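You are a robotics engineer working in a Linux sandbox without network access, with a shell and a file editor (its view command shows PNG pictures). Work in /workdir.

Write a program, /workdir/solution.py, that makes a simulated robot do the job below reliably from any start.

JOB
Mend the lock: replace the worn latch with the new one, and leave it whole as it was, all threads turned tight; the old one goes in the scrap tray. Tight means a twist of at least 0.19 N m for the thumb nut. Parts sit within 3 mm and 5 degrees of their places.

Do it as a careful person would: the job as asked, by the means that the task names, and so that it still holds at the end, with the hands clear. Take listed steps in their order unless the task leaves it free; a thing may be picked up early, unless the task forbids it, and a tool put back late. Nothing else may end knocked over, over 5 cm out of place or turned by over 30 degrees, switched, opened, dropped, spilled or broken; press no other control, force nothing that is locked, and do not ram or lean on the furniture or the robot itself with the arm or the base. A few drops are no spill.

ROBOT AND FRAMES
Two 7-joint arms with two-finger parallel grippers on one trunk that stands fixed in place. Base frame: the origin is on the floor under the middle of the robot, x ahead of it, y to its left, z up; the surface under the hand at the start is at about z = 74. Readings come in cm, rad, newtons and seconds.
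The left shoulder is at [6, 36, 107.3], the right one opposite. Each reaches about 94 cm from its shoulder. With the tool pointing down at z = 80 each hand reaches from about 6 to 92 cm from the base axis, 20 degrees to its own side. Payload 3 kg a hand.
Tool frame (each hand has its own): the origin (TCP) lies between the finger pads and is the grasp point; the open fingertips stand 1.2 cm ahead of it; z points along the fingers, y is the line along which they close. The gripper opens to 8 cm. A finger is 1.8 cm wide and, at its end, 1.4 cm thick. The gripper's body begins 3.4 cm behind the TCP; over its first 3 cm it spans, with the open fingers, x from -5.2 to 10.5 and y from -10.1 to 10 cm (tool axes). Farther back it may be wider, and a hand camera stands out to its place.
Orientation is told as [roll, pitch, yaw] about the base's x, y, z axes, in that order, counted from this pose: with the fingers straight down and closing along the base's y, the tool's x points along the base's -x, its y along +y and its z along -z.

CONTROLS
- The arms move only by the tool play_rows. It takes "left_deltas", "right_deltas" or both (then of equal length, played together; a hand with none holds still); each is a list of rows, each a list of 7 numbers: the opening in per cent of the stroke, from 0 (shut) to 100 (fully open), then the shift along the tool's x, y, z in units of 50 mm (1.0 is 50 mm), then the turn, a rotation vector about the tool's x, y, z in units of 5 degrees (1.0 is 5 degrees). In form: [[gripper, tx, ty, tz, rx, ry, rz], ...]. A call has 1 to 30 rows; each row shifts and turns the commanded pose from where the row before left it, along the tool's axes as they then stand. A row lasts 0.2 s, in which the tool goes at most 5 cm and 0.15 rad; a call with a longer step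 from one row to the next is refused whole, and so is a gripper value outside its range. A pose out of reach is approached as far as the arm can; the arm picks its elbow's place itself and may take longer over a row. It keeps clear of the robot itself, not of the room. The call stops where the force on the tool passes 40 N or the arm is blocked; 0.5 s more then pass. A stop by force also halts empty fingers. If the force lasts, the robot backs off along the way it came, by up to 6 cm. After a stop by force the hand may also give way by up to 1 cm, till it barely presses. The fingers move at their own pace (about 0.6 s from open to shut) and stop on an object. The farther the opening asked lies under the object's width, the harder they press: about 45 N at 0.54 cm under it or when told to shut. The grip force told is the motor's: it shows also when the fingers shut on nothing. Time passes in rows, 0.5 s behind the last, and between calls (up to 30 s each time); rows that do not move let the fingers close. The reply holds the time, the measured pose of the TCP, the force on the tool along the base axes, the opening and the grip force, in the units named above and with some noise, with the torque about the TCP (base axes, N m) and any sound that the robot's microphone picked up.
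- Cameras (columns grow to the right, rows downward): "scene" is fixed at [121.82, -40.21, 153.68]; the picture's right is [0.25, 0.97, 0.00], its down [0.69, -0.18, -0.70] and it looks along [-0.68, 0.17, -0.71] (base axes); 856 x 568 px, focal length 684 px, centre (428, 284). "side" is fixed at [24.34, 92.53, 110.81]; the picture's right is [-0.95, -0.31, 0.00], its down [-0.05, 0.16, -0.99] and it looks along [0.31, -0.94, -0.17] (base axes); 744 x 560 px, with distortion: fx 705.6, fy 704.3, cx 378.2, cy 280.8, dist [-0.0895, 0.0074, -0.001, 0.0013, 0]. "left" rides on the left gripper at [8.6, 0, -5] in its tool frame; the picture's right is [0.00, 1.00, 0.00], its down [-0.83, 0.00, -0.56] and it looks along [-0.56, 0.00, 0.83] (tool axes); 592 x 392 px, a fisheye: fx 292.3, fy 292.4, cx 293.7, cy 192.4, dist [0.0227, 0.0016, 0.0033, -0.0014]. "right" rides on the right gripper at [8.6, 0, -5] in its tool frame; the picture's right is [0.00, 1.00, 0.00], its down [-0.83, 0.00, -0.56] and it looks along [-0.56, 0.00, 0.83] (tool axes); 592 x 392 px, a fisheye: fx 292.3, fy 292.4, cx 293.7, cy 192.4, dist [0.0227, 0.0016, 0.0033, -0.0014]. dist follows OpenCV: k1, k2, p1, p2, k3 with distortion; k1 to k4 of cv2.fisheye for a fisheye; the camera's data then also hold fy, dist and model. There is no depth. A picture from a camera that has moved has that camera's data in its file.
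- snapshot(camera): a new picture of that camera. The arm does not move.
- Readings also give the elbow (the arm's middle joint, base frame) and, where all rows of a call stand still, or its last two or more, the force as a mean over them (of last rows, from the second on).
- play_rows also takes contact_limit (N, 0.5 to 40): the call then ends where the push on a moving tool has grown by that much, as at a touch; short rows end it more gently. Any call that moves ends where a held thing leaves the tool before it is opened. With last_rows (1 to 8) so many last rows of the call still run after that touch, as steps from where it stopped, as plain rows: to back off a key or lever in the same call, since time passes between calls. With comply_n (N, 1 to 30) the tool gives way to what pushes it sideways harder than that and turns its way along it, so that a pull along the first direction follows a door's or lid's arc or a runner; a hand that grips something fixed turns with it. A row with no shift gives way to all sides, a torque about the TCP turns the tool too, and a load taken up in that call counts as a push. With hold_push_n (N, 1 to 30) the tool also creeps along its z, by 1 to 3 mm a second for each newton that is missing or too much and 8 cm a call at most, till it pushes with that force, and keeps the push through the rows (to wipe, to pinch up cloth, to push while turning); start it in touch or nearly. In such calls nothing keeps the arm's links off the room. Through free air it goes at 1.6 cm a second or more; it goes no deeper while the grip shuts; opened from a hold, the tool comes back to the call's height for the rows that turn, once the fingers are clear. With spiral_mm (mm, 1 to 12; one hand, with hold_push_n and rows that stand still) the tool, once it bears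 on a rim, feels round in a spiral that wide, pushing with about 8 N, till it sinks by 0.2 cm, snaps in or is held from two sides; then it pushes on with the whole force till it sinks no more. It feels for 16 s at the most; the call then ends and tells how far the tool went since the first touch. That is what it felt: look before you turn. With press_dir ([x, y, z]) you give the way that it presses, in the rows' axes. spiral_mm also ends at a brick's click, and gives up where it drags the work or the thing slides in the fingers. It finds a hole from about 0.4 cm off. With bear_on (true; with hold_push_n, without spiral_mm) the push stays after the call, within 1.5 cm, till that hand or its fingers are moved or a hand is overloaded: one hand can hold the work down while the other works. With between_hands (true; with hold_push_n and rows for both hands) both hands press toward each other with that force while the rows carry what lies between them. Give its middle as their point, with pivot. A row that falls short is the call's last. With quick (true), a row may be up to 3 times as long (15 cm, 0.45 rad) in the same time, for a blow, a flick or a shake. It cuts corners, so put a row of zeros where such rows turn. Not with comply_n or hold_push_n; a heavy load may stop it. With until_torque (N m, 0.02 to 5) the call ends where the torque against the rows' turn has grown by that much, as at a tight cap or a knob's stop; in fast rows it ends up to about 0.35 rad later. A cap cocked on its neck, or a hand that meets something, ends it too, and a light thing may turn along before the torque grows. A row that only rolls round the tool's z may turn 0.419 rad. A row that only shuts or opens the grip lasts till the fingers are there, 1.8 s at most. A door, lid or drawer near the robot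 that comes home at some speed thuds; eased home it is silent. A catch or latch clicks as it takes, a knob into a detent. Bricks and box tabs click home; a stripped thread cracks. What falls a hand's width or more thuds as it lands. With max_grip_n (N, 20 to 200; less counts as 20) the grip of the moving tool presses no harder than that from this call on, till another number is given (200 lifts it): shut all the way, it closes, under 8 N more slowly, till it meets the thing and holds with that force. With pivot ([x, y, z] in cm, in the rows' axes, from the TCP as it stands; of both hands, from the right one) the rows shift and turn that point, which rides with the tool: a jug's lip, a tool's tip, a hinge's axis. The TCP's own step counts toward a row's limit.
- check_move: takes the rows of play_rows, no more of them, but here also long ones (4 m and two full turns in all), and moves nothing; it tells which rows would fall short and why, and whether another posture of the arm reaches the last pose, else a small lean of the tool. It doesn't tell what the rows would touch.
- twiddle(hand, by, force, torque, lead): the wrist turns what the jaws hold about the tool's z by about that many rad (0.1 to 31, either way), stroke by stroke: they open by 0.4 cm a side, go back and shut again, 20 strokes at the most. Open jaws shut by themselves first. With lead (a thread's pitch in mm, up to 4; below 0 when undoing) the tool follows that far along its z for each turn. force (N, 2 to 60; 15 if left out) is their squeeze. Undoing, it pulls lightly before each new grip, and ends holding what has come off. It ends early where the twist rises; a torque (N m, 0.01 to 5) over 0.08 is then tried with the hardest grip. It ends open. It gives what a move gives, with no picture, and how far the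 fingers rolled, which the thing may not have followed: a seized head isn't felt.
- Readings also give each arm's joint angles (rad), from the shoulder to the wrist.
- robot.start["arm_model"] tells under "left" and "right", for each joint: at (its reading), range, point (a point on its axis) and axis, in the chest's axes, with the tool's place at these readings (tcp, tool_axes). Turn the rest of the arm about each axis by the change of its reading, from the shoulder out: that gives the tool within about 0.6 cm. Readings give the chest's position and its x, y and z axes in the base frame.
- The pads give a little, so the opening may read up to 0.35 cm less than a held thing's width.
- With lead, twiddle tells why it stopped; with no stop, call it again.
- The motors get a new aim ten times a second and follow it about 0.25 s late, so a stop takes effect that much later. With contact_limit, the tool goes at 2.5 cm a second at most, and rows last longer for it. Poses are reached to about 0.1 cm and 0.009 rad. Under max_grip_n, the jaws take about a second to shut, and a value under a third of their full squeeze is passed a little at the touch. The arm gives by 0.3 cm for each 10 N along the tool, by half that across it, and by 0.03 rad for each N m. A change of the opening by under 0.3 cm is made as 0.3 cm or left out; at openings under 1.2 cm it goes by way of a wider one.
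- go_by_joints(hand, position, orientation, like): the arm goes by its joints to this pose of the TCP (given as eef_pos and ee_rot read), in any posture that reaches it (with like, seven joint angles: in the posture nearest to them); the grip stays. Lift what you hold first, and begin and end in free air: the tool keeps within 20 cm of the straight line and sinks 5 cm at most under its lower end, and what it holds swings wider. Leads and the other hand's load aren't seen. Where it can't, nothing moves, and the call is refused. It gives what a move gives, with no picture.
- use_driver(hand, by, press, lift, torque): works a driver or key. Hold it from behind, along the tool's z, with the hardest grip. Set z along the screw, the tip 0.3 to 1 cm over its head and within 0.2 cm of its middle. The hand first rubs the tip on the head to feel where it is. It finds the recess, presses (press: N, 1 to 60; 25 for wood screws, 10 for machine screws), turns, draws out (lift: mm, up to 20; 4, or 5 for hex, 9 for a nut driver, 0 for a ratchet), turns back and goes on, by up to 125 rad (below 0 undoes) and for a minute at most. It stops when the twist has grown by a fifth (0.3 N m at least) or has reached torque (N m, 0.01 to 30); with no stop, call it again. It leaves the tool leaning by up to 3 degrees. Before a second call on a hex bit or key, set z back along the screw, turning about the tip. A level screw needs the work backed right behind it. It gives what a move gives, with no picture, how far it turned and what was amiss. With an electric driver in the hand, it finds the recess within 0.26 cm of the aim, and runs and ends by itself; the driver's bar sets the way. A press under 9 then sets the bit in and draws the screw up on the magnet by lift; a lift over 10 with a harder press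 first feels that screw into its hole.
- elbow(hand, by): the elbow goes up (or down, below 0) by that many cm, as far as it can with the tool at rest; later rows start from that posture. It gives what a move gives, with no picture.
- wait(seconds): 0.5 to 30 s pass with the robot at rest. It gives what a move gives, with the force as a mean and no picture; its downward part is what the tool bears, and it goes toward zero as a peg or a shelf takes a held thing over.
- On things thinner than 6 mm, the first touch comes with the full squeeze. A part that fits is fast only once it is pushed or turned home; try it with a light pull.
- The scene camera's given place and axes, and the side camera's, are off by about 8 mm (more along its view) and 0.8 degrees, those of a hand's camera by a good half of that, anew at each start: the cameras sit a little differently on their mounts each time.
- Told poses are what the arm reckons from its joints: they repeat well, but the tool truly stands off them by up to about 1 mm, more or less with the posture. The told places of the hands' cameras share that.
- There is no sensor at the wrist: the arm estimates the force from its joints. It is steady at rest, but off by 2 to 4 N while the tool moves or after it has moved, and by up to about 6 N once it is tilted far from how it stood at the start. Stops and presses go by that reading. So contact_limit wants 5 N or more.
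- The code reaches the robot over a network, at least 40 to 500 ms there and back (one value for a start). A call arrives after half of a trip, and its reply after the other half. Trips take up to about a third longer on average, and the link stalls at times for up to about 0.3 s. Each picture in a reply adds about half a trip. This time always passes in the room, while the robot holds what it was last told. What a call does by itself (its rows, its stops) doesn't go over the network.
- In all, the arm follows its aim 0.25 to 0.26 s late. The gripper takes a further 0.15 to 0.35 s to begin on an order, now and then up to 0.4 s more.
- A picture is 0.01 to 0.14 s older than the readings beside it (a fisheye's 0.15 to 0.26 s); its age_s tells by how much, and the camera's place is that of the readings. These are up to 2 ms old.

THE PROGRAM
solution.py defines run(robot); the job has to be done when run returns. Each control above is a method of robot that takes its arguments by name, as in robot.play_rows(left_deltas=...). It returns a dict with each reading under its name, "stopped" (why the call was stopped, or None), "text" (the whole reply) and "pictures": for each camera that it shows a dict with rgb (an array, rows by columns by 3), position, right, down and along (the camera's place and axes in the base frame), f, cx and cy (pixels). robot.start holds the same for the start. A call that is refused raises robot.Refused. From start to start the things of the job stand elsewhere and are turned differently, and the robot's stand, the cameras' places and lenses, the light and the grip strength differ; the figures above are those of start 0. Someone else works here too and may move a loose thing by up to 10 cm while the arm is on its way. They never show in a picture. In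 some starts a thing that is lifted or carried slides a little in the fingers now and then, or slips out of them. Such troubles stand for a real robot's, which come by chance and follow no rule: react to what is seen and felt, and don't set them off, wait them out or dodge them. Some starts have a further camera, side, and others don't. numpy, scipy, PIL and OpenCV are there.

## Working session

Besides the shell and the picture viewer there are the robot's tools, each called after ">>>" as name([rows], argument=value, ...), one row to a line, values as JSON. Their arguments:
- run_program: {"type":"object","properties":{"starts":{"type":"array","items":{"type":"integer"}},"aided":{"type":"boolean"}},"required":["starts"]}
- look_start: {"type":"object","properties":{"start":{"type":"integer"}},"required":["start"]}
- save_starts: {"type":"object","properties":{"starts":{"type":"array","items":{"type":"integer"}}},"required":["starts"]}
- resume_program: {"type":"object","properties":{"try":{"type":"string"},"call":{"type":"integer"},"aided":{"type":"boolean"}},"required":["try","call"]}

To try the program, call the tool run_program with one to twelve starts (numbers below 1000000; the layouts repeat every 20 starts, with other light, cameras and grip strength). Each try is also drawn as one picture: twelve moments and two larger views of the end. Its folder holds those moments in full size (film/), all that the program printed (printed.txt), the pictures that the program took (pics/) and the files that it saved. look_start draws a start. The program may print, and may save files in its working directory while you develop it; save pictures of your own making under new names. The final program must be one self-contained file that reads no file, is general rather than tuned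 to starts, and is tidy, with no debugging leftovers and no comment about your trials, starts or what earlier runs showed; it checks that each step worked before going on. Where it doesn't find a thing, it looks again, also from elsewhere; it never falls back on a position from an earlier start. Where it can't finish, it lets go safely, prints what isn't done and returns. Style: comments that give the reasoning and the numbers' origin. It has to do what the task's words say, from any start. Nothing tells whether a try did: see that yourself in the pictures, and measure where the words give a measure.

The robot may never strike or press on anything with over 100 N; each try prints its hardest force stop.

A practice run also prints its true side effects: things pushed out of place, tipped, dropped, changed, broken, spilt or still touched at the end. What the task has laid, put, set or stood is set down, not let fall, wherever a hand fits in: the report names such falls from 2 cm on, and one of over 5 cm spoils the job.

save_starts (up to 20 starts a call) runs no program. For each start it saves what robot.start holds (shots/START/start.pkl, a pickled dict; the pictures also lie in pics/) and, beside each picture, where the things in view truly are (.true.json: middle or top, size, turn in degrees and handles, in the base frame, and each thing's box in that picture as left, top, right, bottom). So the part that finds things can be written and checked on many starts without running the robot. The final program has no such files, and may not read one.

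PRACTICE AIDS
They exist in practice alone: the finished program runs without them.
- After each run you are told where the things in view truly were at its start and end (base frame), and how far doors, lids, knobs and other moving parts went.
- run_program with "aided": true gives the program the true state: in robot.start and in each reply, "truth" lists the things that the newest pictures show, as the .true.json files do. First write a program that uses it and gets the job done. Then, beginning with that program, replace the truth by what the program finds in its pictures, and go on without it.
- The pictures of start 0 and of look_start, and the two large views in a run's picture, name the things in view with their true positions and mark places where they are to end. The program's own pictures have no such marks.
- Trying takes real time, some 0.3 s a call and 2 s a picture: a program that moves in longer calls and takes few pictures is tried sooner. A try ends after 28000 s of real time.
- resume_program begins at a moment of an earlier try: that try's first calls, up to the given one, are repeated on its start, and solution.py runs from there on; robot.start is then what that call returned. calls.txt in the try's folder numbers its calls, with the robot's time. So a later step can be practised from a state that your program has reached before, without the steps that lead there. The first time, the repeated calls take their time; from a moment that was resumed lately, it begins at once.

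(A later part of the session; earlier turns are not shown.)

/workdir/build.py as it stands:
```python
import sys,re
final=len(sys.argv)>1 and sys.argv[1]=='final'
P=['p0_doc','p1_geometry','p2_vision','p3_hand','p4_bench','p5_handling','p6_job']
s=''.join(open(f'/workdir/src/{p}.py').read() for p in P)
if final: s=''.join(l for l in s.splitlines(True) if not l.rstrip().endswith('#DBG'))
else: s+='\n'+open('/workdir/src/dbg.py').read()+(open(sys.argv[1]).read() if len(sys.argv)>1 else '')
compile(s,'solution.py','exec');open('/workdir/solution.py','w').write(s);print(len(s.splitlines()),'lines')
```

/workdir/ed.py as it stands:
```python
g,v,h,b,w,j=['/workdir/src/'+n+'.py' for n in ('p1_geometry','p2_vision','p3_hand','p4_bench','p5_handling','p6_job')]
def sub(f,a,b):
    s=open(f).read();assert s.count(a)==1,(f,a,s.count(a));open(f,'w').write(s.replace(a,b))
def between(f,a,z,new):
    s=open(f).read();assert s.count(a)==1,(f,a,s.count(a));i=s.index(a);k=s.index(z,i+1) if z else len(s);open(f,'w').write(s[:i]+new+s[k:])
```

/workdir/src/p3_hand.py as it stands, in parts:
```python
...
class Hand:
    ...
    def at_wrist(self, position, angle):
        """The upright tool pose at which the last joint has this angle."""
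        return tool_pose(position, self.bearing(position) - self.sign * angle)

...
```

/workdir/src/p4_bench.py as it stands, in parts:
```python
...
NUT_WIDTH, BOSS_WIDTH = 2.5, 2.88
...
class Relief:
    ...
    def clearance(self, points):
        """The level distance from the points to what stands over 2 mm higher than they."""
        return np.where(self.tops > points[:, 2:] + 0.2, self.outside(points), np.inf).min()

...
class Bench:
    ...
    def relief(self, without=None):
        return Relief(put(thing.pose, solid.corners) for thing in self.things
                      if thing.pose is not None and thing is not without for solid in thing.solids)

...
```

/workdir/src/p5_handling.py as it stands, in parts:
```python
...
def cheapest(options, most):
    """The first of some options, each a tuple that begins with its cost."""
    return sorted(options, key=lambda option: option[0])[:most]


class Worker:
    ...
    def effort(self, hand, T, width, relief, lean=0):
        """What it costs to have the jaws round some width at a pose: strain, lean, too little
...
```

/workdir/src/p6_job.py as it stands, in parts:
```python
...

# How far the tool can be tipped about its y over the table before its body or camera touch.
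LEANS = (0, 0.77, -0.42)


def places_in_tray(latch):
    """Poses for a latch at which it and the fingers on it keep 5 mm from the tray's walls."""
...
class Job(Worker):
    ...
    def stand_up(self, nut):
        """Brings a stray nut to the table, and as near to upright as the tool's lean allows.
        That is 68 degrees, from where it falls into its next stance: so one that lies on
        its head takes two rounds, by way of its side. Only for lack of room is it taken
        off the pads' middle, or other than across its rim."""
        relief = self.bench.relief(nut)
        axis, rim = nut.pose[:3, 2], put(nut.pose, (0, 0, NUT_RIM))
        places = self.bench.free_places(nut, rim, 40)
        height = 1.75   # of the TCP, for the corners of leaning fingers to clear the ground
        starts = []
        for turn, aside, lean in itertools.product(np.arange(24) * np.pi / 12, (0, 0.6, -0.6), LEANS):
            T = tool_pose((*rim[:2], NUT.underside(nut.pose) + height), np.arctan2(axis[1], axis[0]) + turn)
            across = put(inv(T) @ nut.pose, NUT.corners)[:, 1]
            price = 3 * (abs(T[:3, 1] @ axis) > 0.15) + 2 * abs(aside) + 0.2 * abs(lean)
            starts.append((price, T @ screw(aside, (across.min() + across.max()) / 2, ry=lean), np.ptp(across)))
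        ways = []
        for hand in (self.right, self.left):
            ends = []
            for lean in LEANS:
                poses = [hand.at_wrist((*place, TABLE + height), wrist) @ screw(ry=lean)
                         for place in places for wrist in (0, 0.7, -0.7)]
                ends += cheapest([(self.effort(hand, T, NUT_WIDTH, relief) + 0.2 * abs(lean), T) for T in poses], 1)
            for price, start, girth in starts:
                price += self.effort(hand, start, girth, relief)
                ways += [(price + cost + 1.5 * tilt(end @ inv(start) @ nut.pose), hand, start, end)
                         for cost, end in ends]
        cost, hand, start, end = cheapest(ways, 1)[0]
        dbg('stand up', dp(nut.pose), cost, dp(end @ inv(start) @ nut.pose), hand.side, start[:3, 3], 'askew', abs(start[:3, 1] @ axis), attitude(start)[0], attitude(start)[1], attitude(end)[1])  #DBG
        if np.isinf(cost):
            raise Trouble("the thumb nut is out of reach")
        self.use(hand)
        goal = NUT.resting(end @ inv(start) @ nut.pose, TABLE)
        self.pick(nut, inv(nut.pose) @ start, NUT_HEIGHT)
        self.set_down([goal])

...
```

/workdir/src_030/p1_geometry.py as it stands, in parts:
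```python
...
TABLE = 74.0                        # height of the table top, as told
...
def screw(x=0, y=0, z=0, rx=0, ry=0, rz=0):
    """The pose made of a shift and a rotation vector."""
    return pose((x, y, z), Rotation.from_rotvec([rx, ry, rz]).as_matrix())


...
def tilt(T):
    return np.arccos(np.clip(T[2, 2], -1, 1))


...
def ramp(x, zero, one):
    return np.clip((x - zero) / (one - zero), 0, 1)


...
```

```bash
cd /workdir && cat src/p4_bench.py src/p3_hand.py
```

```text
# ---------------------------------------------------------------------------
# The bench: what lies where, and where a hand has room
# ---------------------------------------------------------------------------

class Thing:
    """Something on the bench. `levels` are the heights over the table at which it can lie flat."""

    def __init__(self, name, shape, levels=(0,), grasps=(), handle=None, solids=None):
        self.name, self.shape, self.levels = name, shape, TABLE + np.array(levels)
        self.grasps, self.handle = grasps, handle   # tool poses in the thing's frame, the best first
        self.solids = solids or [prism for prism in shape.prisms if prism.z1 > prism.z0]
        self.pose = None                            # where it was last seen or put
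        self.grip = None                            # its pose in the tool's frame while held

    @property
    def centre(self):
        return put(self.pose, self.shape.centre)

    @property
    def stance(self):
        """Its pose on a level at the origin, when it is laid down on the side that is lowest."""
        return screw()

    @property
    def squared(self):
        """Its pose once the jaws have closed on it."""
        return self.pose

    def girth(self, grasp):
        """How wide it is between the jaws: all of it, unless it is taken by a handle."""
        return self.handle or np.ptp(self.shape.corners @ grasp[:3, 1])

    def flattened(self, T):
        """The pose with the same middle and heading that lies flat on the nearest level."""
        level, middle = min(self.levels, key=lambda level: abs(level - T[2, 3])), self.shape.centre
        return screw(*put(T, middle)[:2], level, rz=heading(T)) @ screw(*-middle[:2])

    def lies_flat(self, level):
        return tilt(self.pose) < 0.1 and abs(self.pose[2, 3] - TABLE - level) < 0.25


# A nut is taken by its rim, the cover by its boss. The fingertips stay 2 mm over the level
# that a thing lies on.
GRASP_HEIGHT = 1.45
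NUT_WIDTH, BOSS_WIDTH = 2.5, 2.88
NUT_GRASPS = [tool_pose((0, 0, GRASP_HEIGHT), yaw) for yaw in np.arange(12) * np.pi / 6]
COVER_GRASPS = [tool_pose((*BOSS, 1.9), yaw) for yaw in (0, 0.6, -0.6, 1.6, -1.6, 2.4, -2.4, np.pi)]


def rolled(angle, height=0.55):
    """A roll of a latch about its length, by default about the middle of its stem."""
    return about((0, 0, height), screw(ry=angle))


class Latch(Thing):
    """A latch can lie on any of four sides. In its seat, the fingers fit only at y = -1.4,
    between the guides and a stud. One that has fallen is taken wherever there is room."""

    def __init__(self, name, shape):
        quarters, across = np.arange(4) * np.pi / 2, (np.pi / 2, -np.pi / 2)
        on_stem = sorted(np.linspace(-4.4, 0.6, 26), key=lambda y: abs(y + 1.4))
        grasps = [rolled(angle, axis) @ tool_pose((0, y, z), yaw) for angle in quarters
                  for axis, y, z in [*((0.55, y, GRASP_HEIGHT) for y in on_stem), (0.81, 2.6, 1.9)]
                  for yaw in across]
        super().__init__(name, shape, (0, TRAY_FLOOR, LATCH_SEAT[2, 3]), grasps)
        self.stances = [rolled(angle) for angle in quarters]

    @property
    def stance(self):
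        return min(self.stances, key=lambda stance: tilt(self.pose @ inv(stance)))

    @property
    def squared(self):
        T = self.pose @ inv(self.stance)
        return T @ rolled(np.arctan2(T[2, 0], T[2, 2])) @ self.stance

    def girth(self, grasp):
        head, stem = self.shape.prisms
        return np.ptp((head if grasp[1, 3] > 1.5 else stem).corners @ grasp[:3, 1])


class Relief:
    """The table and some convex bodies on it, each with the height of its highest corner."""

    def __init__(self, bodies):
        bodies = [grid((-200, 200), (-200, 200), [TABLE]), *bodies]
        sides = [ConvexHull(corners[:, :2]).equations for corners in bodies]
        self.sides, self.firsts = np.vstack(sides), np.cumsum([0, *map(len, sides[:-1])])
        self.tops = np.array([corners[:, 2].max() for corners in bodies])

    def outside(self, points):
        """How far each point lies outside the outline of each body."""
        return np.maximum.reduceat(points[:, :2] @ self.sides[:, :2].T + self.sides[:, 2], self.firsts, 1)

    def heights(self, points, margin):
        return np.where(self.outside(points) < margin, self.tops, TABLE).max(1)

    def depth(self, points, margin):
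        """How far the worst of the points lies under the bodies, widened by the margin."""
        return (self.heights(points, margin) - points[:, 2]).max()

    def clearance(self, points):
        """The level distance from the points to what stands over 2 mm higher than they."""
        return np.where(self.tops > points[:, 2:] + 0.2, self.outside(points), np.inf).min()

    def vacant(self, margin):
        """A map of where nothing lies within the margin."""
        return np.array([self.heights(grid([x], YS), margin) for x in XS]) == TABLE


CELL = 0.5
XS, YS = np.arange(0, 120, CELL), np.arange(-80, 80, CELL)   # of the maps of the bench


def cells(points):
    index = np.rint((points[:, :2] - (XS[0], YS[0])) / CELL).astype(int)
    return tuple(np.clip(index, 0, (len(XS) - 1, len(YS) - 1)).T)


def disc(radius):
    return cv2.getStructuringElement(cv2.MORPH_ELLIPSE, (2 * round(radius / CELL) + 1,) * 2)


class Bench:
    def __init__(self):
        self.lock = Thing("lock", WHOLE_LOCK, solids=LOCK_SOLIDS)
        self.rest = Thing("cover rest", REST)
        self.tray = Thing("scrap tray", TRAY, solids=TRAY_SOLIDS)
        self.cover = Thing("cover", COVER, (0, REST_TOP, CASE_TOP), COVER_GRASPS, BOSS_WIDTH)
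        self.nuts = [Thing("thumb nut", NUT, (0, COVER_TOP), NUT_GRASPS) for _ in STUDS]
        self.worn, self.new = Latch("worn latch", WORN_LATCH), Latch("new latch", NEW_LATCH)
        self.things = [self.lock, self.rest, self.tray, self.cover, *self.nuts, self.worn, self.new]
        self.bare = np.zeros((len(XS), len(YS)), bool)
        self.tall = np.zeros(self.bare.shape)

    def chart(self, views):
        """Maps the bare table. Whatever else is there and has no name, such as a standing
        leaflet, counts as tall and as 1.5 cm wider than it looks."""
        table = np.max([view.plan("table", XS, YS, TABLE, unseen=-1) for view in views], 0)
        self.bare = table > 0.7
        other = (table >= 0) & ~self.bare & self.relief().vacant(1.7)
        other = cv2.morphologyEx(other.astype(np.uint8), cv2.MORPH_OPEN, disc(2))   # drops shadows
        self.tall = CELL * distance_transform_edt(cv2.dilate(other, disc(1.5)))

    def intrusion(self, points):
        """How far the worst of the points reaches into something tall, of up to 28 cm."""
        return (self.tall[cells(points)] * (points[:, 2] < TABLE + 28)).max()

    def relief(self, without=None):
        return Relief(put(thing.pose, solid.corners) for thing in self.things
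                      if thing.pose is not None and thing is not without for solid in thing.solids)

    def free_places(self, thing, near, most=24):
        """Points of bare table with room for the thing and the fingers, the nearest first."""
        unnamed = cv2.morphologyEx((~self.bare).astype(np.uint8), cv2.MORPH_OPEN, disc(0.5))
        room = CELL * distance_transform_edt((unnamed == 0) & self.relief(thing).vacant(CELL / 2))
        points = grid(np.arange(38, 80, 3), np.arange(-55, 40, 3))
        room = room[cells(points)]
        points = points[room > min(norm(thing.shape.corners[:, :2], axis=1).max() + 4, room.max() - 1)]
        return points[np.argsort(norm(points - near[:2], axis=1))[:most]]

    def is_clear(self, view, thing, T):
        """Whether the table is still bare where the thing is to lie; the map learns it if not."""
        ground = put(T, np.vstack([thing.shape.samples[:, :3], thing.shape.centre])) * (1, 1, 0) + (0, 0, TABLE)
        taken = view.colour_at("table", ground, unseen=1) < 0.3
        if taken.mean() > 0.1:
            self.bare &= view.plan("table", XS, YS, TABLE, unseen=1) > 0.3
        return taken.mean() <= 0.1

    # -- telling things in pictures --

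    def is_lookalike(self, thing, T):
        """A nut is easily mistaken for its twin or for the cover's boss, which at a wrong
        depth seems to lie inside the lock."""
        if thing.shape is not NUT:
            return False
        centre = put(T, NUT.centre)
        known = [nut.centre for nut in self.nuts if nut is not thing and nut.pose is not None]
        known.append(put(self.cover.pose, (*BOSS, 1.2)))
        inside = (abs(put(inv(self.lock.pose), centre)) < (*CASE[2], COVER_TOP)).all()
        return inside or min(norm(centre - point) for point in known) < 1.8

    def match(self, thing, views, guesses, spread, reaches=WIDE):
        """The best fit from any of the guesses, and its merit: edges and colour both count."""
        best, best_merit = None, 0
        for guess in guesses:
            T, support = fit(views, thing.shape, guess, spread, reaches)
            colour = np.mean([view.resemblance(thing.shape, T) for view in views])
            merit = support * ramp(colour, 0.2, 0.7)
            if merit > best_merit and thing.shape.underside(T) > TABLE - 0.4 and not self.is_lookalike(thing, T):
                best, best_merit = T, merit
        return best, best_merit

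    def recognise(self, thing, view):
        """Whether one picture shows the thing where it should be; if so, its pose is refined."""
        T, merit = self.match(thing, [view], [thing.pose], ON_A_LEVEL)
        dbg('   recognise', thing.name, dp(T), merit)  #DBG
        # A tumbled thing's tilt is less sure, and a picture from a new side shows that.
        if merit < (0.45 if tilt(thing.pose) < 0.05 else 0.25) or gap(T, thing.pose)[0] > 1.5:
            return False
        thing.pose = T
        return True

    def examine(self, thing, views, expected):
        """The thing's pose by close pictures from two sides, wherever and however it has
        fallen, or None. A right fit has a merit of about 0.85, a wrong one up to 0.6."""
        shape = thing.shape

        def best(*matches):
            return max(matches, key=lambda match: match[1])

        def flat_near(T):
            flat = thing.flattened(T)
            return best(*(self.match(thing, views, [flat], ON_A_LEVEL, reaches) for reaches in (NEAR, WIDE)))

        def tumbled_near(poses):
            return self.match(thing, views, [T @ turn for T in poses for turn in shape.tumbles], ANYHOW)

        T, merit = best(flat_near(expected), tumbled_near([expected]))
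        dbg('   expected', thing.name, dp(T), merit)  #DBG
        if merit < 0.75:
            spots = [s for level in (np.arange(0, 5, 1.1) if thing.grasps else [0])
                     for s in spot(views, shape, TABLE + level, expected[:2, 3], 13, 3)]
            spots = [S for _, S in sorted(spots, key=lambda s: -s[0]) if not self.is_lookalike(thing, S)]
            T, merit = best((T, merit), tumbled_near(spots[:7]))
            if merit > 0.3:
                T, merit = best((T, merit), tumbled_near([T]), flat_near(T))
            dbg('   searched', thing.name, dp(T), merit)  #DBG
        if merit < 0.5:
            return None
        # Lying flat on a known level is the likelier story, if it fits about as well.
        flat, flat_merit = flat_near(T)
        dbg('   flat', dp(flat), flat_merit)  #DBG
        return flat if flat_merit > merit - 0.07 and gap(flat, T)[1] < 0.2 else T

    def search(self, thing, views, centre=(60, 0), radius=45):
        """Places at which pictures from afar may show the thing, the likeliest first."""
        found = []
        for view in views:
            for score, S in spot([view], thing.shape, TABLE, centre, radius, 6):
                # A pattern hardly tells head from tail.
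                T, merit = self.match(thing, [view], [S, S @ screw(rz=np.pi)], ON_A_LEVEL, NEAR)
                if merit > 0:
                    found.append((score * merit, T))
        return sorted(found, key=lambda pair: -pair[0])


# ---------------------------------------------------------------------------
# Moving a hand
# ---------------------------------------------------------------------------

class Trouble(Exception):
    """An attempt went wrong; the step may be tried again."""


class Stuck(Exception):
    """The job cannot go on."""


STROKE = 8.0             # the jaws' full opening
FINGERTIP = 1.26         # from the TCP to the finger ends
TOUCH = 6                # N: clear of the 2 to 4 N by which the force reading wanders
WRIST = (-3.55, 1.9)     # the last joint's range, less a margin
ARM_SPAN = 71.3          # shoulder to wrist: 71.9 cm by the arm model, less a margin
ARM_FOLD = 22.5          # the same with the elbow fully bent: 21.3 cm, and a margin
WRIST_OFFSET = (8.8, 20.7)   # the wrist lies this far inward of the tool's axis and behind the TCP
FAR_LEAN = 0.5           # the tool may lean this much for a place that it can't reach upright
ROOMY, SNUG = 1.5, 0.7   # how much wider than a thing the jaws open round it
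# Points on the underside of the gripper's body and camera, which form a cross by the description.
BODY = np.vstack([grid(np.linspace(-3.3, 3.3, 4), np.linspace(-10.1, 10.1, 11), [-3.4]),
                  grid(np.linspace(-5.2, 11.5, 9), np.linspace(-3, 3, 4), [-3.4])])
# Points on a finger's end and on its thicker root, from the pad outward.
FINGER = np.vstack([grid(np.linspace(-0.9, 0.9, 7), np.linspace(0, 1.4, 5), [FINGERTIP]),
                    grid((-0.9, 0.9), [2.4], [-1.5])])


def fingers(opening):
    finger = FINGER + (0, opening / 2, 0)
    return np.vstack([finger, finger * (1, -1, 1)])


class Hand:
    """One arm and its gripper. `latest` is the newest reply, shared by both hands."""

    def __init__(self, robot, side, latest):
        self.robot, self.side, self.latest = robot, side, latest
        self.camera = Camera()
        self.sign = 1 if side == "right" else -1
        self.shoulder = np.add(latest["chest position"], latest["arm_model"][side]["point"][0])
        self.parking = tool_pose((40, -50 * self.sign, 106), 0)
        self.stations = [tool_pose((x, -18 * self.sign, 106), 0) for x in (40, 64)]
        self.first_joints = list(latest[side + "_joint angles"])
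        self.opening = STROKE
        self.holds = None
        self.fell_short = False

    @property
    def pose(self):
        turn = Rotation.from_euler("xyz", self.latest[self.side + "_ee_rot"])
        return pose(self.latest[self.side + "_eef_pos"], turn.as_matrix() @ DOWN)

    @property
    def width(self):
        return self.latest[self.side + "_grip_width"]

    # -- what the arm can reach --

    def bearing(self, position):
        return np.arctan2(position[1] - self.shoulder[1], position[0] - self.shoulder[0])

    def wrist(self, T):
        """The last joint's angle at a pose: the tool's yaw counted from the arm's plane."""
        middle = np.mean(WRIST)
        return middle + wrap(self.sign * (self.bearing(T[:3, 3]) - attitude(T)[0]) - middle)

    def at_wrist(self, position, angle):
        """The upright tool pose at which the last joint has this angle."""
        return tool_pose(position, self.bearing(position) - self.sign * angle)

    def arm(self, T):
        """How far out the wrist is from the shoulder at a pose, and how far in a straight line."""
        axis, b = T[:3, 2], self.bearing(T[:3, 3])
        outward = np.array([np.cos(b), np.sin(b), 0])
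        outward -= axis * (outward @ axis)
        to_wrist = T[:3, 3] - WRIST_OFFSET[0] * outward / norm(outward) - WRIST_OFFSET[1] * axis - self.shoulder
        return norm(to_wrist[:2]), norm(to_wrist)

    def strain(self, T):
        """0 for an easy pose, 1 or 2 near a limit, infinite beyond one."""
        angle, (out, span) = self.wrist(T), self.arm(T)
        if span > ARM_SPAN or out < ARM_FOLD or not WRIST[0] < angle < WRIST[1] or norm(attitude(T)[1]) > 0.8:
            return np.inf
        # Pointing far inward or sideways swings the elbow round and the forearm toward the table.
        outward, sideways, _ = put(screw(rz=-self.bearing(T[:3, 3])), T[:3, 2])
        awkward = 6 * (max(0, -outward - 0.42) + max(0, abs(sideways) - 0.45))
        return awkward + max(ramp(min(angle - WRIST[0], WRIST[1] - angle), 0.6, 0),
                             2 * ramp(min(ARM_SPAN - span, out - ARM_FOLD), 4, 0))

    def leaned(self, T, most):
        """The pose tipped outward, as little as brings it within reach, with the fingers no lower."""
        b = self.bearing(T[:3, 3])
        for angle in np.arange(0, most + 1e-6, 0.03):
            tipped = about(T[:3, 3], screw(rx=angle * np.sin(b), ry=-angle * np.cos(b))) @ T
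            if self.arm(tipped)[1] <= ARM_SPAN - 1:
                break
        tips = fingers(1 + SNUG)   # as on a latch's stem
        return raised(tipped, put(T, tips)[:, 2].min() - put(tipped, tips)[:, 2].min())

    def within_reach(self, T, margin=0):
        """The pose, shifted toward the shoulder or away from it until the arm can take it."""
        b = self.bearing(T[:3, 3])
        while self.arm(T)[1] > ARM_SPAN - margin:
            T = screw(-0.5 * np.cos(b), -0.5 * np.sin(b)) @ T
        while self.arm(T)[0] < ARM_FOLD + margin:
            T = screw(0.5 * np.cos(b), 0.5 * np.sin(b)) @ T
        return T

    # -- motion --

    def path(self, start, end, step):
        """Poses from start to end. Yaw is unwound, so that the wrist stays in its range."""
        a, b = (np.r_[T[:3, 3], self.bearing(T[:3, 3]) - self.sign * self.wrist(T), attitude(T)[1]]
                for T in (start, end))
        count = int(max(norm((b - a)[:3]) / step, norm((b - a)[3:]) / 0.14)) + 1
        return [tool_pose(c[:3], c[3], c[4:]) for c in np.linspace(a, b, count + 1)]

    def row(self, shift=(0, 0, 0), turn=(0, 0, 0)):
        """A row in play_rows' units, from a shift in cm and a turn in rad."""
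        return [100 * self.opening / STROKE, *(float(x) / 5 for x in shift),
                *(float(x) / 5 for x in np.degrees(turn))]

    def rows_through(self, targets, step):
        rows = []
        for start, end in zip([self.pose, *targets], targets):
            path = self.path(start, end, step)
            steps = [inv(A) @ B for A, B in zip(path, path[1:])]
            rows += [self.row(D[:3, 3], Rotation.from_matrix(D[:3, :3]).as_rotvec()) for D in steps]
        return rows

    def rows_rolling(self, angle, per_row, shift=(0, 0, 0)):
        """Rows that roll about the tool's z while it shifts along its present axes."""
        count = int(np.ceil(abs(angle) / per_row))
        return [self.row(put(screw(rz=-angle * k / count), shift) / count, (0, 0, angle / count))
                for k in range(count)]

    def call(self, control, **arguments):
        try:
            self.latest.update(control(**arguments))
        except self.robot.Refused as refusal:
            raise Trouble(f"the robot refused a move ({refusal})") from refusal

    def play(self, rows, **options):
        """Plays rows; tells why they were stopped, or None."""
        for first in range(0, len(rows), 30):
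            self.call(self.robot.play_rows, **{self.side + "_deltas": rows[first:first + 30]}, **options)
            dbg_play(self, rows[first:first + 30], options)  #DBG
            if self.holds and self.width < 0.3:
                thing, self.holds = self.holds, None
                thing.pose = self.pose @ thing.grip
                raise Trouble(f"the {thing.name} slipped out of the fingers")
            if self.latest["stopped"]:
                return self.latest["stopped"]
        return None

    def move(self, *targets, step=4.5, pause=0):
        """Goes through free air."""
        stopped = self.play(self.rows_through(targets, step) + [self.row()] * pause)
        if stopped:
            raise Trouble(f"the {self.side} hand was stopped on its way ({stopped})")
        if gap(self.pose, targets[-1])[0] > 1:
            self.fell_short = True
            raise Trouble(f"the {self.side} hand did not get where it was sent")

    def settle(self, target):
        """A move ends up to 1 mm off; repeating what is missing about halves that."""
        for _ in range(3):
            self.move(target, step=2)
            shift, turn = gap(self.pose, target)
            if shift < 0.07 and turn < 0.007:
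                break

    def feel(self, target, limit=TOUCH):
        """Creeps to the target until a touch; tells how far short of it the tool stays.

        At 1 cm/s the stop's delay of 0.25 s adds less than 10 N. A stop counts only
        when a second try gets no farther, since the force reading is noisy.
        """
        short = np.inf
        for _ in range(5):
            stopped = self.play(self.rows_through([target], 0.2), contact_limit=limit)
            before, short = short, gap(self.pose, target)[0]
            if not stopped or short < 0.1 or before - short < 0.1:
                break
        return short

    def lift(self, height):
        """Lifts gently; tells whether the load came free."""
        return not self.play(self.rows_through([raised(self.pose, height)], 0.4), contact_limit=20)

    def raise_elbow(self):
        """Rows let the elbow drift out of the arm's plane, toward what stands beside the robot."""
        elbow = np.subtract(self.latest[self.side + "_elbow"], self.shoulder)
        if abs(put(screw(rz=-self.bearing(self.pose[:3, 3])), elbow)[1]) > 18:   # about 45 degrees
            self.call(self.robot.elbow, hand=self.side, by=25)
            dbg('ELBOW', self.side, elbow + self.shoulder, '->', self.latest[self.side + "_elbow"], self.latest[self.side + "_joint angles"], self.latest["stopped"])  #DBG

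    def unwind(self):
        """A tool that was tipped far can leave the wrist flipped, so that rows fall short. By
        its joints the arm gets back to its first posture; since the tool may sink by 5 cm
        on that way, it first rises as far as it still can."""
        self.play(self.rows_through([raised(self.pose, max(0, TABLE + 26 - self.pose[2, 3]))], 1))
        self.call(self.robot.go_by_joints, hand=self.side, position=self.stations[0][:3, 3].tolist(),
                  orientation=[0, 0, 0], like=self.first_joints)
        dbg('UNWOUND', self.side, self.latest[self.side + "_eef_pos"], self.latest[self.side + "_joint angles"], self.latest["stopped"])  #DBG
        self.fell_short = False

    def jaws(self, opening):
        self.opening = opening
        self.play([self.row()])

    def look(self, *targets, step=4.5):
        """A picture, after a pause: a fisheye's is up to 0.26 s older than the readings."""
        self.move(*(targets or [self.pose]), step=step, pause=2)
        reply = self.robot.snapshot(camera=self.side)
        dbg_look(self, reply)  #DBG
        return View(self.camera, reply["pictures"][self.side], self.pose, self.width)
```

```bash
cd /workdir && cat src/p0_doc.py src/p1_geometry.py; cat t20.py; cat src/x_nut.py 2>/dev/null || cat x_nut.py
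```

```text
"""Mends a rim lock: thumb nuts and cover off, worn latch into the scrap tray, new latch in,
cover and nuts on again.

Seeing.  Only the hand cameras are used. Each part has a model of prisms. A colour pattern
finds it roughly, and fitting the model's edges to the pictures gives its pose to about 1 mm.
The lock, which stands fixed, also serves to calibrate the cameras' mounts.

Moving.  The right hand does the fine work. The left helps where a part lies beyond its reach,
and parts pass between them by way of the table. Every approach to a part ends by touch.

Checking.  Each step begins by finding its part anew, wherever it lies, and ends only once its
result has been seen or felt. So a part that has been moved or has slipped out of the fingers
simply leads to another round of the same step.
"""
import copy
import itertools

import cv2
import numpy as np
from numpy.linalg import inv, norm
from scipy.ndimage import distance_transform_edt, gaussian_filter1d, map_coordinates, maximum_filter1d
from scipy.spatial import ConvexHull
from scipy.spatial.transform import Rotation

# ---------------------------------------------------------------------------
# Poses: 4x4 matrices, in cm and rad
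# ---------------------------------------------------------------------------

TABLE = 74.0                        # height of the table top, as told
DOWN = np.diag([-1.0, 1.0, -1.0])   # the tool's axes at roll = pitch = yaw = 0


def pose(position=(0, 0, 0), axes=np.eye(3)):
    T = np.eye(4)
    T[:3, :3], T[:3, 3] = axes, position
    return T


def screw(x=0, y=0, z=0, rx=0, ry=0, rz=0):
    """The pose made of a shift and a rotation vector."""
    return pose((x, y, z), Rotation.from_rotvec([rx, ry, rz]).as_matrix())


def put(T, points):
    return np.asarray(points, float) @ T[:3, :3].T + T[:3, 3]


def raised(T, height):
    return screw(z=height) @ T


def backed(tool, distance):
    return tool @ screw(z=-distance)


def about(point, T):
    """The motion T, made about a point instead of the origin."""
    return pose(point) @ T @ inv(pose(point))


def tilt(T):
    return np.arccos(np.clip(T[2, 2], -1, 1))


def heading(T):
    """The yaw of a thing's y axis, which stays level when a latch rolls over."""
    return np.arctan2(-T[0, 1], T[1, 1])


def wrap(angle):
    return (angle + np.pi) % (2 * np.pi) - np.pi


def gap(A, B):
    """Distance and angle between two poses."""
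    D = inv(A) @ B
    return norm(D[:3, 3]), Rotation.from_matrix(D[:3, :3]).magnitude()


def tool_pose(position, yaw, lean=(0, 0)):
    """Fingers down, turned by yaw, then tipped by a level rotation vector."""
    turn = Rotation.from_rotvec([*lean, 0]) * Rotation.from_rotvec([0, 0, yaw])
    return pose(position, turn.as_matrix() @ DOWN)


def attitude(T):
    """Yaw and lean of a tool pose: the inverse of tool_pose."""
    turn = Rotation.from_matrix(T[:3, :3] @ DOWN)
    yaw = wrap(2 * np.arctan2(*turn.as_quat()[2:]))
    return yaw, (turn * Rotation.from_rotvec([0, 0, -yaw])).as_rotvec()[:2]


def ramp(x, zero, one):
    return np.clip((x - zero) / (one - zero), 0, 1)


# ---------------------------------------------------------------------------
# Shapes
# ---------------------------------------------------------------------------

def rect(x0, x1, y0, y1):
    return np.array([[x0, y0], [x1, y0], [x1, y1], [x0, y1]], float)


def box(half_x, half_y):
    return rect(-half_x, half_x, -half_y, half_y)


def oval(centre, a, b=None, corners=24):
    t = np.arange(corners) * 2 * np.pi / corners
    return np.c_[a * np.cos(t), (b or a) * np.sin(t)] + centre


def grid(*ticks):
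    return np.array(list(itertools.product(*ticks)), float)


def along(outline, spacing, least=1):
    """Evenly spread points on a closed outline, and the side that each lies on."""
    points, sides = [], []
    for i, (a, b) in enumerate(zip(outline, np.roll(outline, -1, 0))):
        count = max(least, int(norm(b - a) / spacing))
        points += [a + (b - a) * (k + 0.5) / count for k in range(count)]
        sides += [i] * count
    return np.array(points), np.array(sides)


class Prism:
    """A convex, counter-clockwise outline drawn up from z0 to z1.

    `edges` names those that show in pictures: t the top rim, b the bottom rim, and, only
    where they bound the silhouette, T the top rim and V the uprights. With z0 = z1 it
    is a mark on a surface and hides nothing.
    """

    def __init__(self, outline, z0, z1, edges="tbV"):
        self.outline, self.z0, self.z1 = np.asarray(outline, float), z0, z1
        a, up = self.outline, np.array([0.0, 0.0, 1.0])
        run = np.roll(a, -1, 0) - a
        run = np.c_[run / norm(run, axis=1)[:, None], np.zeros(len(a))]
        out = np.cross(run, up)
        self.normals = np.vstack([out, up, -up])
        self.offsets = np.r_[(out[:, :2] * a).sum(1), z1, -z0]
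        self.corners = np.array([[*xy, z] for xy in a for z in (z0, z1)])
        # One row a sample: place, direction, the normals of the two faces that meet
        # there, and whether it counts only as silhouette.
        rows = []
        for p, i in zip(*along(a, 0.3, least=6 if len(a) < 8 else 1)):   # short ends count too
            if "t" in edges.lower():
                rows.append([*p, z1, *run[i], *up, *(out[i] if z1 > z0 else up), "T" in edges])
            if "b" in edges:
                rows.append([*p, z0, *run[i], *-up, *out[i], False])
        if "V" in edges:
            for i, z in itertools.product(range(len(a)), np.arange(z0 + 0.15, z1 - 0.05, 0.3)):
                rows.append([*a[i], z, *up, *out[i], *out[i - 1], True])
        self.samples = np.array(rows, float).reshape(-1, 13)

    def grown(self, margin):
        """A copy that hides a little more all round."""
        larger = copy.copy(self)
        larger.offsets = self.offsets + margin
        return larger

    def hides(self, eye, points):
        """Which sight lines from the eye to the points pass through the body."""
        if self.z1 == self.z0:
            return np.zeros(len(points), bool)
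        rays = points - eye
        slope = rays @ self.normals.T
        with np.errstate(divide="ignore", invalid="ignore"):
            cut = (self.offsets - self.normals @ eye) / slope
        enter = np.where(slope < 0, cut, 0).max(1)
        leave = np.where(slope > 0, cut, 1).min(1)
        return (leave - enter) * norm(rays, axis=1) > 0.03


class Shape:
    """A rigid thing: its prisms, and a pattern by which a picture is searched for it.

    The pattern lists (colour, height, points): places that should have that colour. Its
    first entry lies inside the thing, and so holds however the thing is turned.
    `tumbles` are turns from which a fit finds any way in which it can come to lie.
    """

    def __init__(self, prisms, pattern=(), tumbles=()):
        self.prisms, self.pattern = prisms, pattern
        self.samples = np.vstack([p.samples for p in prisms])
        self.corners = np.vstack([p.corners for p in prisms])
        self.centre = (self.corners.min(0) + self.corners.max(0)) / 2
        self.tumbles = [about(self.centre, turn) for turn in (screw(), *tumbles)]

    def underside(self, T):
        return put(T, self.corners)[:, 2].min()

    def resting(self, T, level):
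        return raised(T, level - self.underside(T))

    def edges_seen_from(self, eye):
        S = self.samples
        first, second = (((eye - S[:, :3]) * S[:, k:k + 3]).sum(1) > 0 for k in (6, 9))
        S = S[np.where(S[:, 12] > 0, first != second, first | second)]
        for prism in self.prisms:
            S = S[~prism.hides(eye, S[:, :3])]
        return S[:, :3], S[:, 3:6]


# The sizes below are the parts' own, measured in close pictures. The lock's frame lies
# on the table under the middle of its case, with y toward the latch's head.
CASE = box(5.17, 7.47)
CASE_TOP, COVER_TOP = 4.0, 4.3
STUDS = ((-0.4, 3.37), (-3.8, -6.02))
STUD_TOP = 5.5
BOSS, KEYHOLE = (-0.09, -2.24), (-3.3, 0.37)
LATCH_SEAT = screw(2.2, 3.2, 2.2)
NUT_HEIGHT, NUT_RIM, PITCH = 1.8, 1.24, 0.1   # NUT_RIM: the height of its rim's middle


def cover_fittings(z):
    """The keyhole plate and the knob's boss on a cover whose top lies at z."""
    return [Prism(oval(KEYHOLE, 1.52, 1.03), z, z, "t"),
            Prism(oval(BOSS, 1.81), z, z + 0.1, "t"),
            Prism(oval(BOSS, 1.3), z, z + 1.7, ""),
            Prism(oval(BOSS, 1.48), z + 1.35, z + 1.55, "T"),
            Prism(oval(BOSS, 0.86), z + 1.7, z + 1.7, "t")]


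def nut_prisms(centre, z):
    """A thumb nut that stands at z: hub, knurled rim, top face, and both ends of its hole."""
    top = z + NUT_HEIGHT
    return [Prism(oval(centre, 0.83), z, z + 0.72, "bV"),
            Prism(oval(centre, 1.26), z + 0.72, top - 0.05, "TbV"),
            Prism(oval(centre, 1.22), top - 0.05, top, "t"),
            Prism(oval(centre, 0.31, corners=10), top, top, "t"),
            Prism(oval(centre, 0.29, corners=10), z, z, "b")]


def latch_shape(colour, on_head):
    """A latch lies along y, its bevelled head toward +y; head and stem share a flat underside."""
    around = [grid((-1.6, 1.6), (-5, -3, -1)), grid((-2.4, 2.4), (2, 4))]
    return Shape(
        [Prism([[-0.98, 1.53], [0.98, 1.53], [0.98, 4.11], [-0.6, 5.5], [-0.98, 5.5]], 0, 1.62),
         Prism(rect(-0.49, 0.49, -5.5, 1.53), 0, 1.11)],
        [(colour, 0.7, np.vstack([grid([0], np.arange(-5, 1)), *on_head])),
         ("not " + colour, 0.7, np.vstack(around)),
         ("not " + colour, 0.7, grid((-0.5, 0.5), (-6.7, 6.7)))],
        [screw(rz=flip) @ screw(rx=pitch) @ screw(ry=roll * np.pi / 2)
         for flip in (0, np.pi) for pitch in (0, 0.25, -0.25) for roll in range(4)][1:])


BLOCK = Prism(box(7.0, 10.5), 0, 1.7, "TbV")
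PLAIN_COVER = np.array([[3, -5], [3.5, 0], [3.5, 5], [1.5, -6], [0, 6.5], [-3.8, 5.5], [-3.8, -2.7]])
STUD_PRISMS = [Prism(oval(stud, 0.3, corners=8), CASE_TOP, STUD_TOP, "") for stud in STUDS]
CLOSED_LOCK = Shape([BLOCK, Prism(CASE, 1.7, COVER_TOP, "TbV"), *cover_fittings(COVER_TOP), *STUD_PRISMS])
WHOLE_LOCK = Shape(
    [*CLOSED_LOCK.prisms, *nut_prisms(STUDS[0], COVER_TOP), *nut_prisms(STUDS[1], COVER_TOP)],
    [("yellow", 1.7, along(box(6.3, 9.5), 4)[0]),
     ("pale", COVER_TOP, PLAIN_COVER),
     ("yellow", 5.0, np.array([*STUDS, BOSS, KEYHOLE])),
     ("table", 0, along(box(9.5, 14), 6)[0])])
OPEN_LOCK = Shape([BLOCK, Prism(CASE, 1.7, CASE_TOP, "TbV"), *STUD_PRISMS])
COVER = Shape(
    [Prism(CASE, 0, 0.3, "Tb"), *cover_fittings(0.3),
     *(Prism(oval(stud, 0.35, corners=10), 0.3, 0.3, "t") for stud in STUDS)],
    [("pale", 0.3, np.vstack([PLAIN_COVER, along(box(4.6, 6.9), 4)[0]])),
     ("yellow", 0.3, grid((-1, 0, 1), (-0.7, 0.7)) + KEYHOLE),
     ("yellow", 1.0, oval(BOSS, 1.25, corners=6))],
    [screw(rx=x, ry=y) for x, y in oval((0, 0), 0.22, corners=6)])
NUT = Shape(
    nut_prisms((0, 0), 0),
    [("brass", 1.0, oval((0, 0), 0.8, corners=8)),
     ("not brass", 1.0, oval((0, 0), 2.3, corners=12))],
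    [screw(rx=np.pi), *(screw(rx=x, ry=y) for x, y in oval((0, 0), 1.35, corners=10))])
NEW_LATCH = latch_shape("brass", [grid((-0.6, 0.6), (2, 3, 4))])
WORN_LATCH = latch_shape("rust", [grid([0], (3.8, 4.4))])   # crud hides most of its head
REST_TOP = 1.15
REST = Shape(
    [Prism(rect(-5.95, 5.95, 4.8, 6), 0, REST_TOP), Prism(rect(-5.95, 5.95, -6, -4.8), 0, REST_TOP),
     Prism(box(0.35, 4.8), 0, 0.7, "Tb")],
    [("yellow", 0.7, grid((-5.3, -3, 0, 3, 5.3), (-5.4, 5.4))),
     ("yellow", 0.4, grid([0], (-3, 0, 3))),
     ("table", 0, np.vstack([grid((-4, 4), (-2.5, 0, 2.5, -8, 8)), grid((-7.5, 7.5), (-5.4, 5.4))]))])
TRAY_INSIDE, TRAY_FLOOR, TRAY_TOP = (4.5, 7.0), 0.4, 3.0
TRAY = Shape(
    [Prism(box(4.75, 7.36), 0, 0.4, "b"), Prism(box(4.87, 7.36), 2.7, TRAY_TOP, "T")],
    [("red", 2.5, np.vstack([along(box(4.2, 6.7), 2.5)[0], grid((-2, 2), (-3, 3))])),
     ("not red", 2.5, along(box(6.3, 8.8), 2.5)[0])])


def walls(inner, outer, top):
    (a, b), (A, B) = inner, outer
    return [Prism(rect(*sides), 0, top)
            for sides in ((-A, -a, -B, B), (a, A, -B, B), (-A, A, -B, -b), (-A, A, b, B))]


# Fingers have to reach into the tray and the lock, so these are also known from within.
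TRAY_SOLIDS = [Prism(box(*TRAY_INSIDE), 0, TRAY_FLOOR), *walls(TRAY_INSIDE, (4.87, 7.36), TRAY_TOP)]
LOCK_SOLIDS = [
    BLOCK, Prism(CASE, 0, LATCH_SEAT[2, 3]), *walls((4.85, 7.1), CASE[2], CASE_TOP), *STUD_PRISMS,
    *(Prism(oval(stud, 0.55, corners=12), 0, CASE_TOP) for stud in STUDS),   # the studs' pillars
    *(Prism(rect(x, x + 0.34, -0.15, 0.6), 0, 3.4) for x in (1.28, 2.78)),   # the latch's guides
    Prism(rect(1.7, 3.4, -2.7, -2.35), 0, 3.4),                              # its spring plate
    Prism(oval(BOSS, 1.05, corners=12), 0, 4.4),                             # the knob's follower
    Prism(rect(-3.8, -1.35, 4, 7.4), 0, 3.8),                                # the deadbolt
    Prism(rect(-4.2, -1.8, -2.3, 4), 0, 3.3)]                                # its lever
from off2 import *
class Rb:
    start=pickle.load(open(glob.glob('shots/*/start.pkl')[0],'rb'))
J=Job(Rb);B=J.bench;B.bare[:]=True
B.lock.pose=screw(59,-16,74);B.cover.pose=B.lock.pose@screw(z=4)
J.use=lambda h:None;J.pick=lambda n,g:print('    room',B.relief(n).clearance(put(n.pose@g,fingers(n.girth(g)+SNUG))).round(2),'girth',n.girth(g).round(2));J.set_down=lambda g:None
n=B.nuts[0]
for tl in (90,55,180):
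  for az in (0,45,90,135,180) if tl<180 else (0,):
    T=NUT.resting(screw(45,-12,74,rz=np.radians(az))@screw(ry=np.radians(tl)),74)
    for g_ in (0.05,6):
        n.pose=screw(52-g_-put(T,NUT.corners)[:,0].max())@T
        if g_>1 and az not in (0,90):continue
        print(tl,az,g_);t=time.time();J.stand_up(n)
print(time.time()-t)

def _do(self):
    b=self.bench;R=np.random.default_rng(int(abs(sum(self.right.robot.start['right_eef_pos']))*1000)+SEED);nut=b.nuts[0]
    for s in [(self.look_over,),(self.take_nut_off,0)]: self.persist(*s)
    res=[]
    def drop():
        self.locate(nut)
        if not nut.lies_flat(0): return True
        up=self.right.at_wrist(b.lock.pose[:3,3]+(0,0,6),0)
        self.fetch(nut,[up@inv(g) for g in nut.grasps],[self.right],nut.grasps);h=self.hand
        while True:
            u=R.random()
            x,y=(-R.uniform(5.3,8.8),R.uniform(-11,11)) if u<.6 else (R.uniform(-7,5),R.choice([-1,1])*R.uniform(7.6,12.3)) if u<.85 else (R.uniform(-5,4),R.uniform(-7,7))
            T=h.at_wrist(put(b.lock.pose,(x,y,1.5)),R.uniform(-2,1.2))@screw(ry=R.choice([0,0,R.uniform(-.4,.6)]))
            T=raised(T,b.relief(nut).depth(put(T,self.load()),1)+R.uniform(.8,3))
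            if h.strain(T)<1.5 and b.intrusion(put(T,BODY))==0:break
        self.travel(T);nut.pose=h.pose@nut.grip;h.holds=None;h.opening=3.6
        d=R.normal(0,.4,2);h.play([h.row((*d,0))]*3);dbg('DROP',dp(nut.pose));self.let_go()
        return True
    for n in range(N):
        t0=_T['t']
        try:
            self.persist(drop);t0=_T['t'];self.persist(self.take_nut_off,0)
        except Stuck: res.append('STUCK');break
        res.append(int(_T['t']-t0));dbg('RECOVERED',res[-1])
    _print(res)
_print=print;print=lambda *a:None
Job.do=_do;SEED=0;N=8
```

```bash
cd /workdir && cat > e1.py <<'EOF'
from ed import *
sub(j,'''        off the pads' middle, or other than across its rim."""''','''        off the pads' middle, or other than across its rim. It is left in the open, so that
        the next round has room for the gripper's body on all sides."""''')
sub(j,'''        ways = []
        for hand in (self.right, self.left):
            ends = []
            for lean in LEANS:
                poses = [hand.at_wrist((*place, TABLE + height), wrist) @ screw(ry=lean)
                         for place in places for wrist in (0, 0.7, -0.7)]
                ends += cheapest([(self.effort(hand, T, NUT_WIDTH, relief) + 0.2 * abs(lean), T) for T in poses], 1)
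            for price, start, girth in starts:
                price += self.effort(hand, start, girth, relief)
                ways += [(price + cost + 1.5 * tilt(end @ inv(start) @ nut.pose), hand, start, end)
                         for cost, end in ends]
''','''        crowding = [2 * ramp(relief.clearance(np.array([[*place, TABLE + 2.3]])), 11.5, 7) for place in places]
        ways = []
        for hand in (self.right, self.left):
            ends = []
            for lean in LEANS:
                poses = [(price, hand.at_wrist((*place, TABLE + height), wrist) @ screw(ry=lean))
                         for price, place in zip(crowding, places) for wrist in (0, 0.7, -0.7)]
                ends += cheapest([(price + self.effort(hand, T, NUT_WIDTH, relief) + 0.2 * abs(lean), T)
                                  for price, T in poses], 1)
            for price, start, girth in starts:
                price += self.effort(hand, start, girth, relief)
                for cost, end in ends:
                    tilted = tilt(end @ inv(start) @ nut.pose)
                    stance = np.searchsorted(NUT_BALANCES, tilted)
                    ways.append((price + cost + 2.5 * stance + 0.7 * tilted, hand, start, end))
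''')
sub(j,'''LEANS = (0, 0.77, -0.42)
''','''LEANS = (0, 0.77, -0.42)
# The tilts that part a nut's stances: upright, on hub and rim, on its rim, on its head.
NUT_BALANCES = (0.62, 1.17, 2.06)
''')
sub(j,'''margin


# How far''','''margin
# How far''')
EOF
python3 e1.py && python3 build.py && sed -i 's/J.pick=lambda n,g:/J.pick=lambda n,g,w:/' t20.py && python3 t20.py 2>&1 | cut -c1-200; cat off2.py | head -30
```

```text
1815 lines
90 0 0.05
       stand up (50.15 -12.00 75.26 y0.0 t90.0) 9.64 (41.01 -16.00 74.42 y169.6 t21.8) right [ 51.39 -12.    75.75] askew 0.0 -3.14 [-0.    0.42] [0.14 0.76]
    room 0.3 girth 2.52
90 0 6
       stand up (44.20 -12.00 75.26 y0.0 t90.0) 2.74 (41.22 -13.03 74.97 y-6.8 t21.8) right [ 44.84 -12.    75.75] askew 0.0 0.0 [0.   0.77] [-0.05 -0.42]
    room 7.3 girth 2.52
90 45 0.05
       stand up (49.81 -12.00 75.26 y45.0 t90.0) 9.4 (40.31 -13.70 74.95 y-6.8 t73.2) right [ 50.69 -11.23  75.75] askew 0.71 -0.0 [0. 0.] [-0.05 -0.42]
    room 0.41 girth 2.72
90 90 0.05
       stand up (50.69 -12.00 75.26 y90.0 t90.0) 9.52 (41.89 -4.12 75.26 y172.6 t90.0) right [ 50.69 -11.1   75.75] askew 1.0 -0.0 [0. 0.] [0. 0.]
    room 0.41 girth 1.8
90 90 6
       stand up (44.74 -12.00 75.26 y90.0 t90.0) 1.68 (41.01 -10.00 74.42 y167.4 t21.8) left [ 44.74 -10.76  75.75] askew 0.0 -1.57 [-0.42  0.  ] [0.17 0.75]
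    room 4.25 girth 2.52
90 135 0.05
       stand up (51.36 -12.00 75.26 y135.0 t90.0) 7.41 (41.14 -16.81 74.79 y169.6 t60.5) right [ 50.49 -11.23  75.75] askew 0.71 -0.0 [0. 0.] [0.14 0.76]
    room 0.61 girth 2.72
90 180 0.05
       stand up (51.95 -12.00 75.26 y180.0 t90.0) 2.14 (40.77 -12.97 73.86 y-6.8 t21.8) right [ 50.11 -12.    75.75] askew 0.0 -3.14 [-0.   -0.77] [-0.05 -0.42]
    room 0.37 girth 2.52
55 0 0.05
       stand up (49.78 -12.00 74.68 y0.0 t55.0) 1.89 (41.06 -13.01 74.60 y-6.8 t30.9) right [ 50.19 -12.    75.75] askew 0.0 0.0 [0. 0.] [-0.05 -0.42]
    room 0.91 girth 2.52
55 0 6
       stand up (43.83 -12.00 74.68 y0.0 t55.0) 0.46 (40.51 -12.94 74.36 y-6.8 t30.9) right [ 44.84 -12.    75.75] askew 0.0 0.0 [0. 0.] [-0.05 -0.42]
    room 6.26 girth 2.52
55 45 0.05
       stand up (49.91 -12.00 74.68 y45.0 t55.0) 6.47 (40.70 -13.65 74.48 y23.1 t40.5) right [ 50.63 -11.32  75.75] askew 0.58 -0.0 [0. 0.] [-0.05 -0.42]
    room 0.47 girth 2.72
55 90 0.05
       stand up (50.69 -12.00 74.68 y90.0 t55.0) 6.59 (41.84 -4.11 74.68 y172.6 t55.0) right [ 50.69 -11.15  75.75] askew 0.82 -0.0 [0. 0.] [0. 0.]
    room 0.41 girth 2.65
55 90 6
       stand up (44.74 -12.00 74.68 y90.0 t55.0) 0.46 (40.51 -12.94 74.36 y-6.8 t30.9) right [ 44.74 -10.98  75.75] askew 0.0 1.57 [0. 0.] [-0.05 -0.42]
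    room 4.25 girth 2.52
55 135 0.05
       stand up (51.27 -12.00 74.68 y135.0 t55.0) 4.63 (40.65 -16.63 74.48 y144.4 t35.4) right [ 50.56 -11.32  75.75] askew 0.58 -0.0 [0. 0.] [0.14 0.76]
    room 0.54 girth 2.72
55 180 0.05
       stand up (51.47 -12.00 74.68 y180.0 t55.0) 0.96 (41.06 -3.51 74.36 y-97.4 t30.9) right [ 50.46 -12.    75.75] askew 0.0 -0.0 [-0.   -0.42] [0. 0.]
    room 0.21 girth 2.52
180 0 0.05
       stand up (50.69 -12.00 75.80 y180.0 t180.0) 8.23 (40.73 -12.97 75.21 y-6.8 t111.8) right [ 50.09 -12.    75.75] askew 0.0 -3.14 [-0.   -0.77] [-0.05 -0.42]
    room 0.39 girth 2.52
180 0 6
       stand up (44.74 -12.00 75.80 y180.0 t180.0) 6.6 (40.95 -12.99 75.77 y-6.8 t111.8) right [ 44.74 -12.    75.75] askew 0.0 -3.14 [-0.   -0.77] [-0.05 -0.42]
    room 5.74 girth 2.52
0.6689503192901611
from off import *
import glob,re
for p in ('p3_hand','p4_bench','p5_handling','p6_job'): exec(open(f'/workdir/src/{p}.py').read())
exec(''.join(l for l in open('/workdir/src/dbg.py').read().split('def dbg_play')[0].splitlines(True)[4:]))
def dd(D): return '[%.2f %.2f %.2f | %.1f %.1f %.1f]'%(*D[:3,3],*np.degrees(Rotation.from_matrix(D[:3,:3]).as_rotvec()))
def dbg(*a): print('      ',*[np.round(x,2) if isinstance(x,(float,np.ndarray)) else x for x in a])
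def tr(v,name): return [(t['centre'],t['yaw']+90,t.get('tilt')) for t in v.truth if name in t['name']]
```

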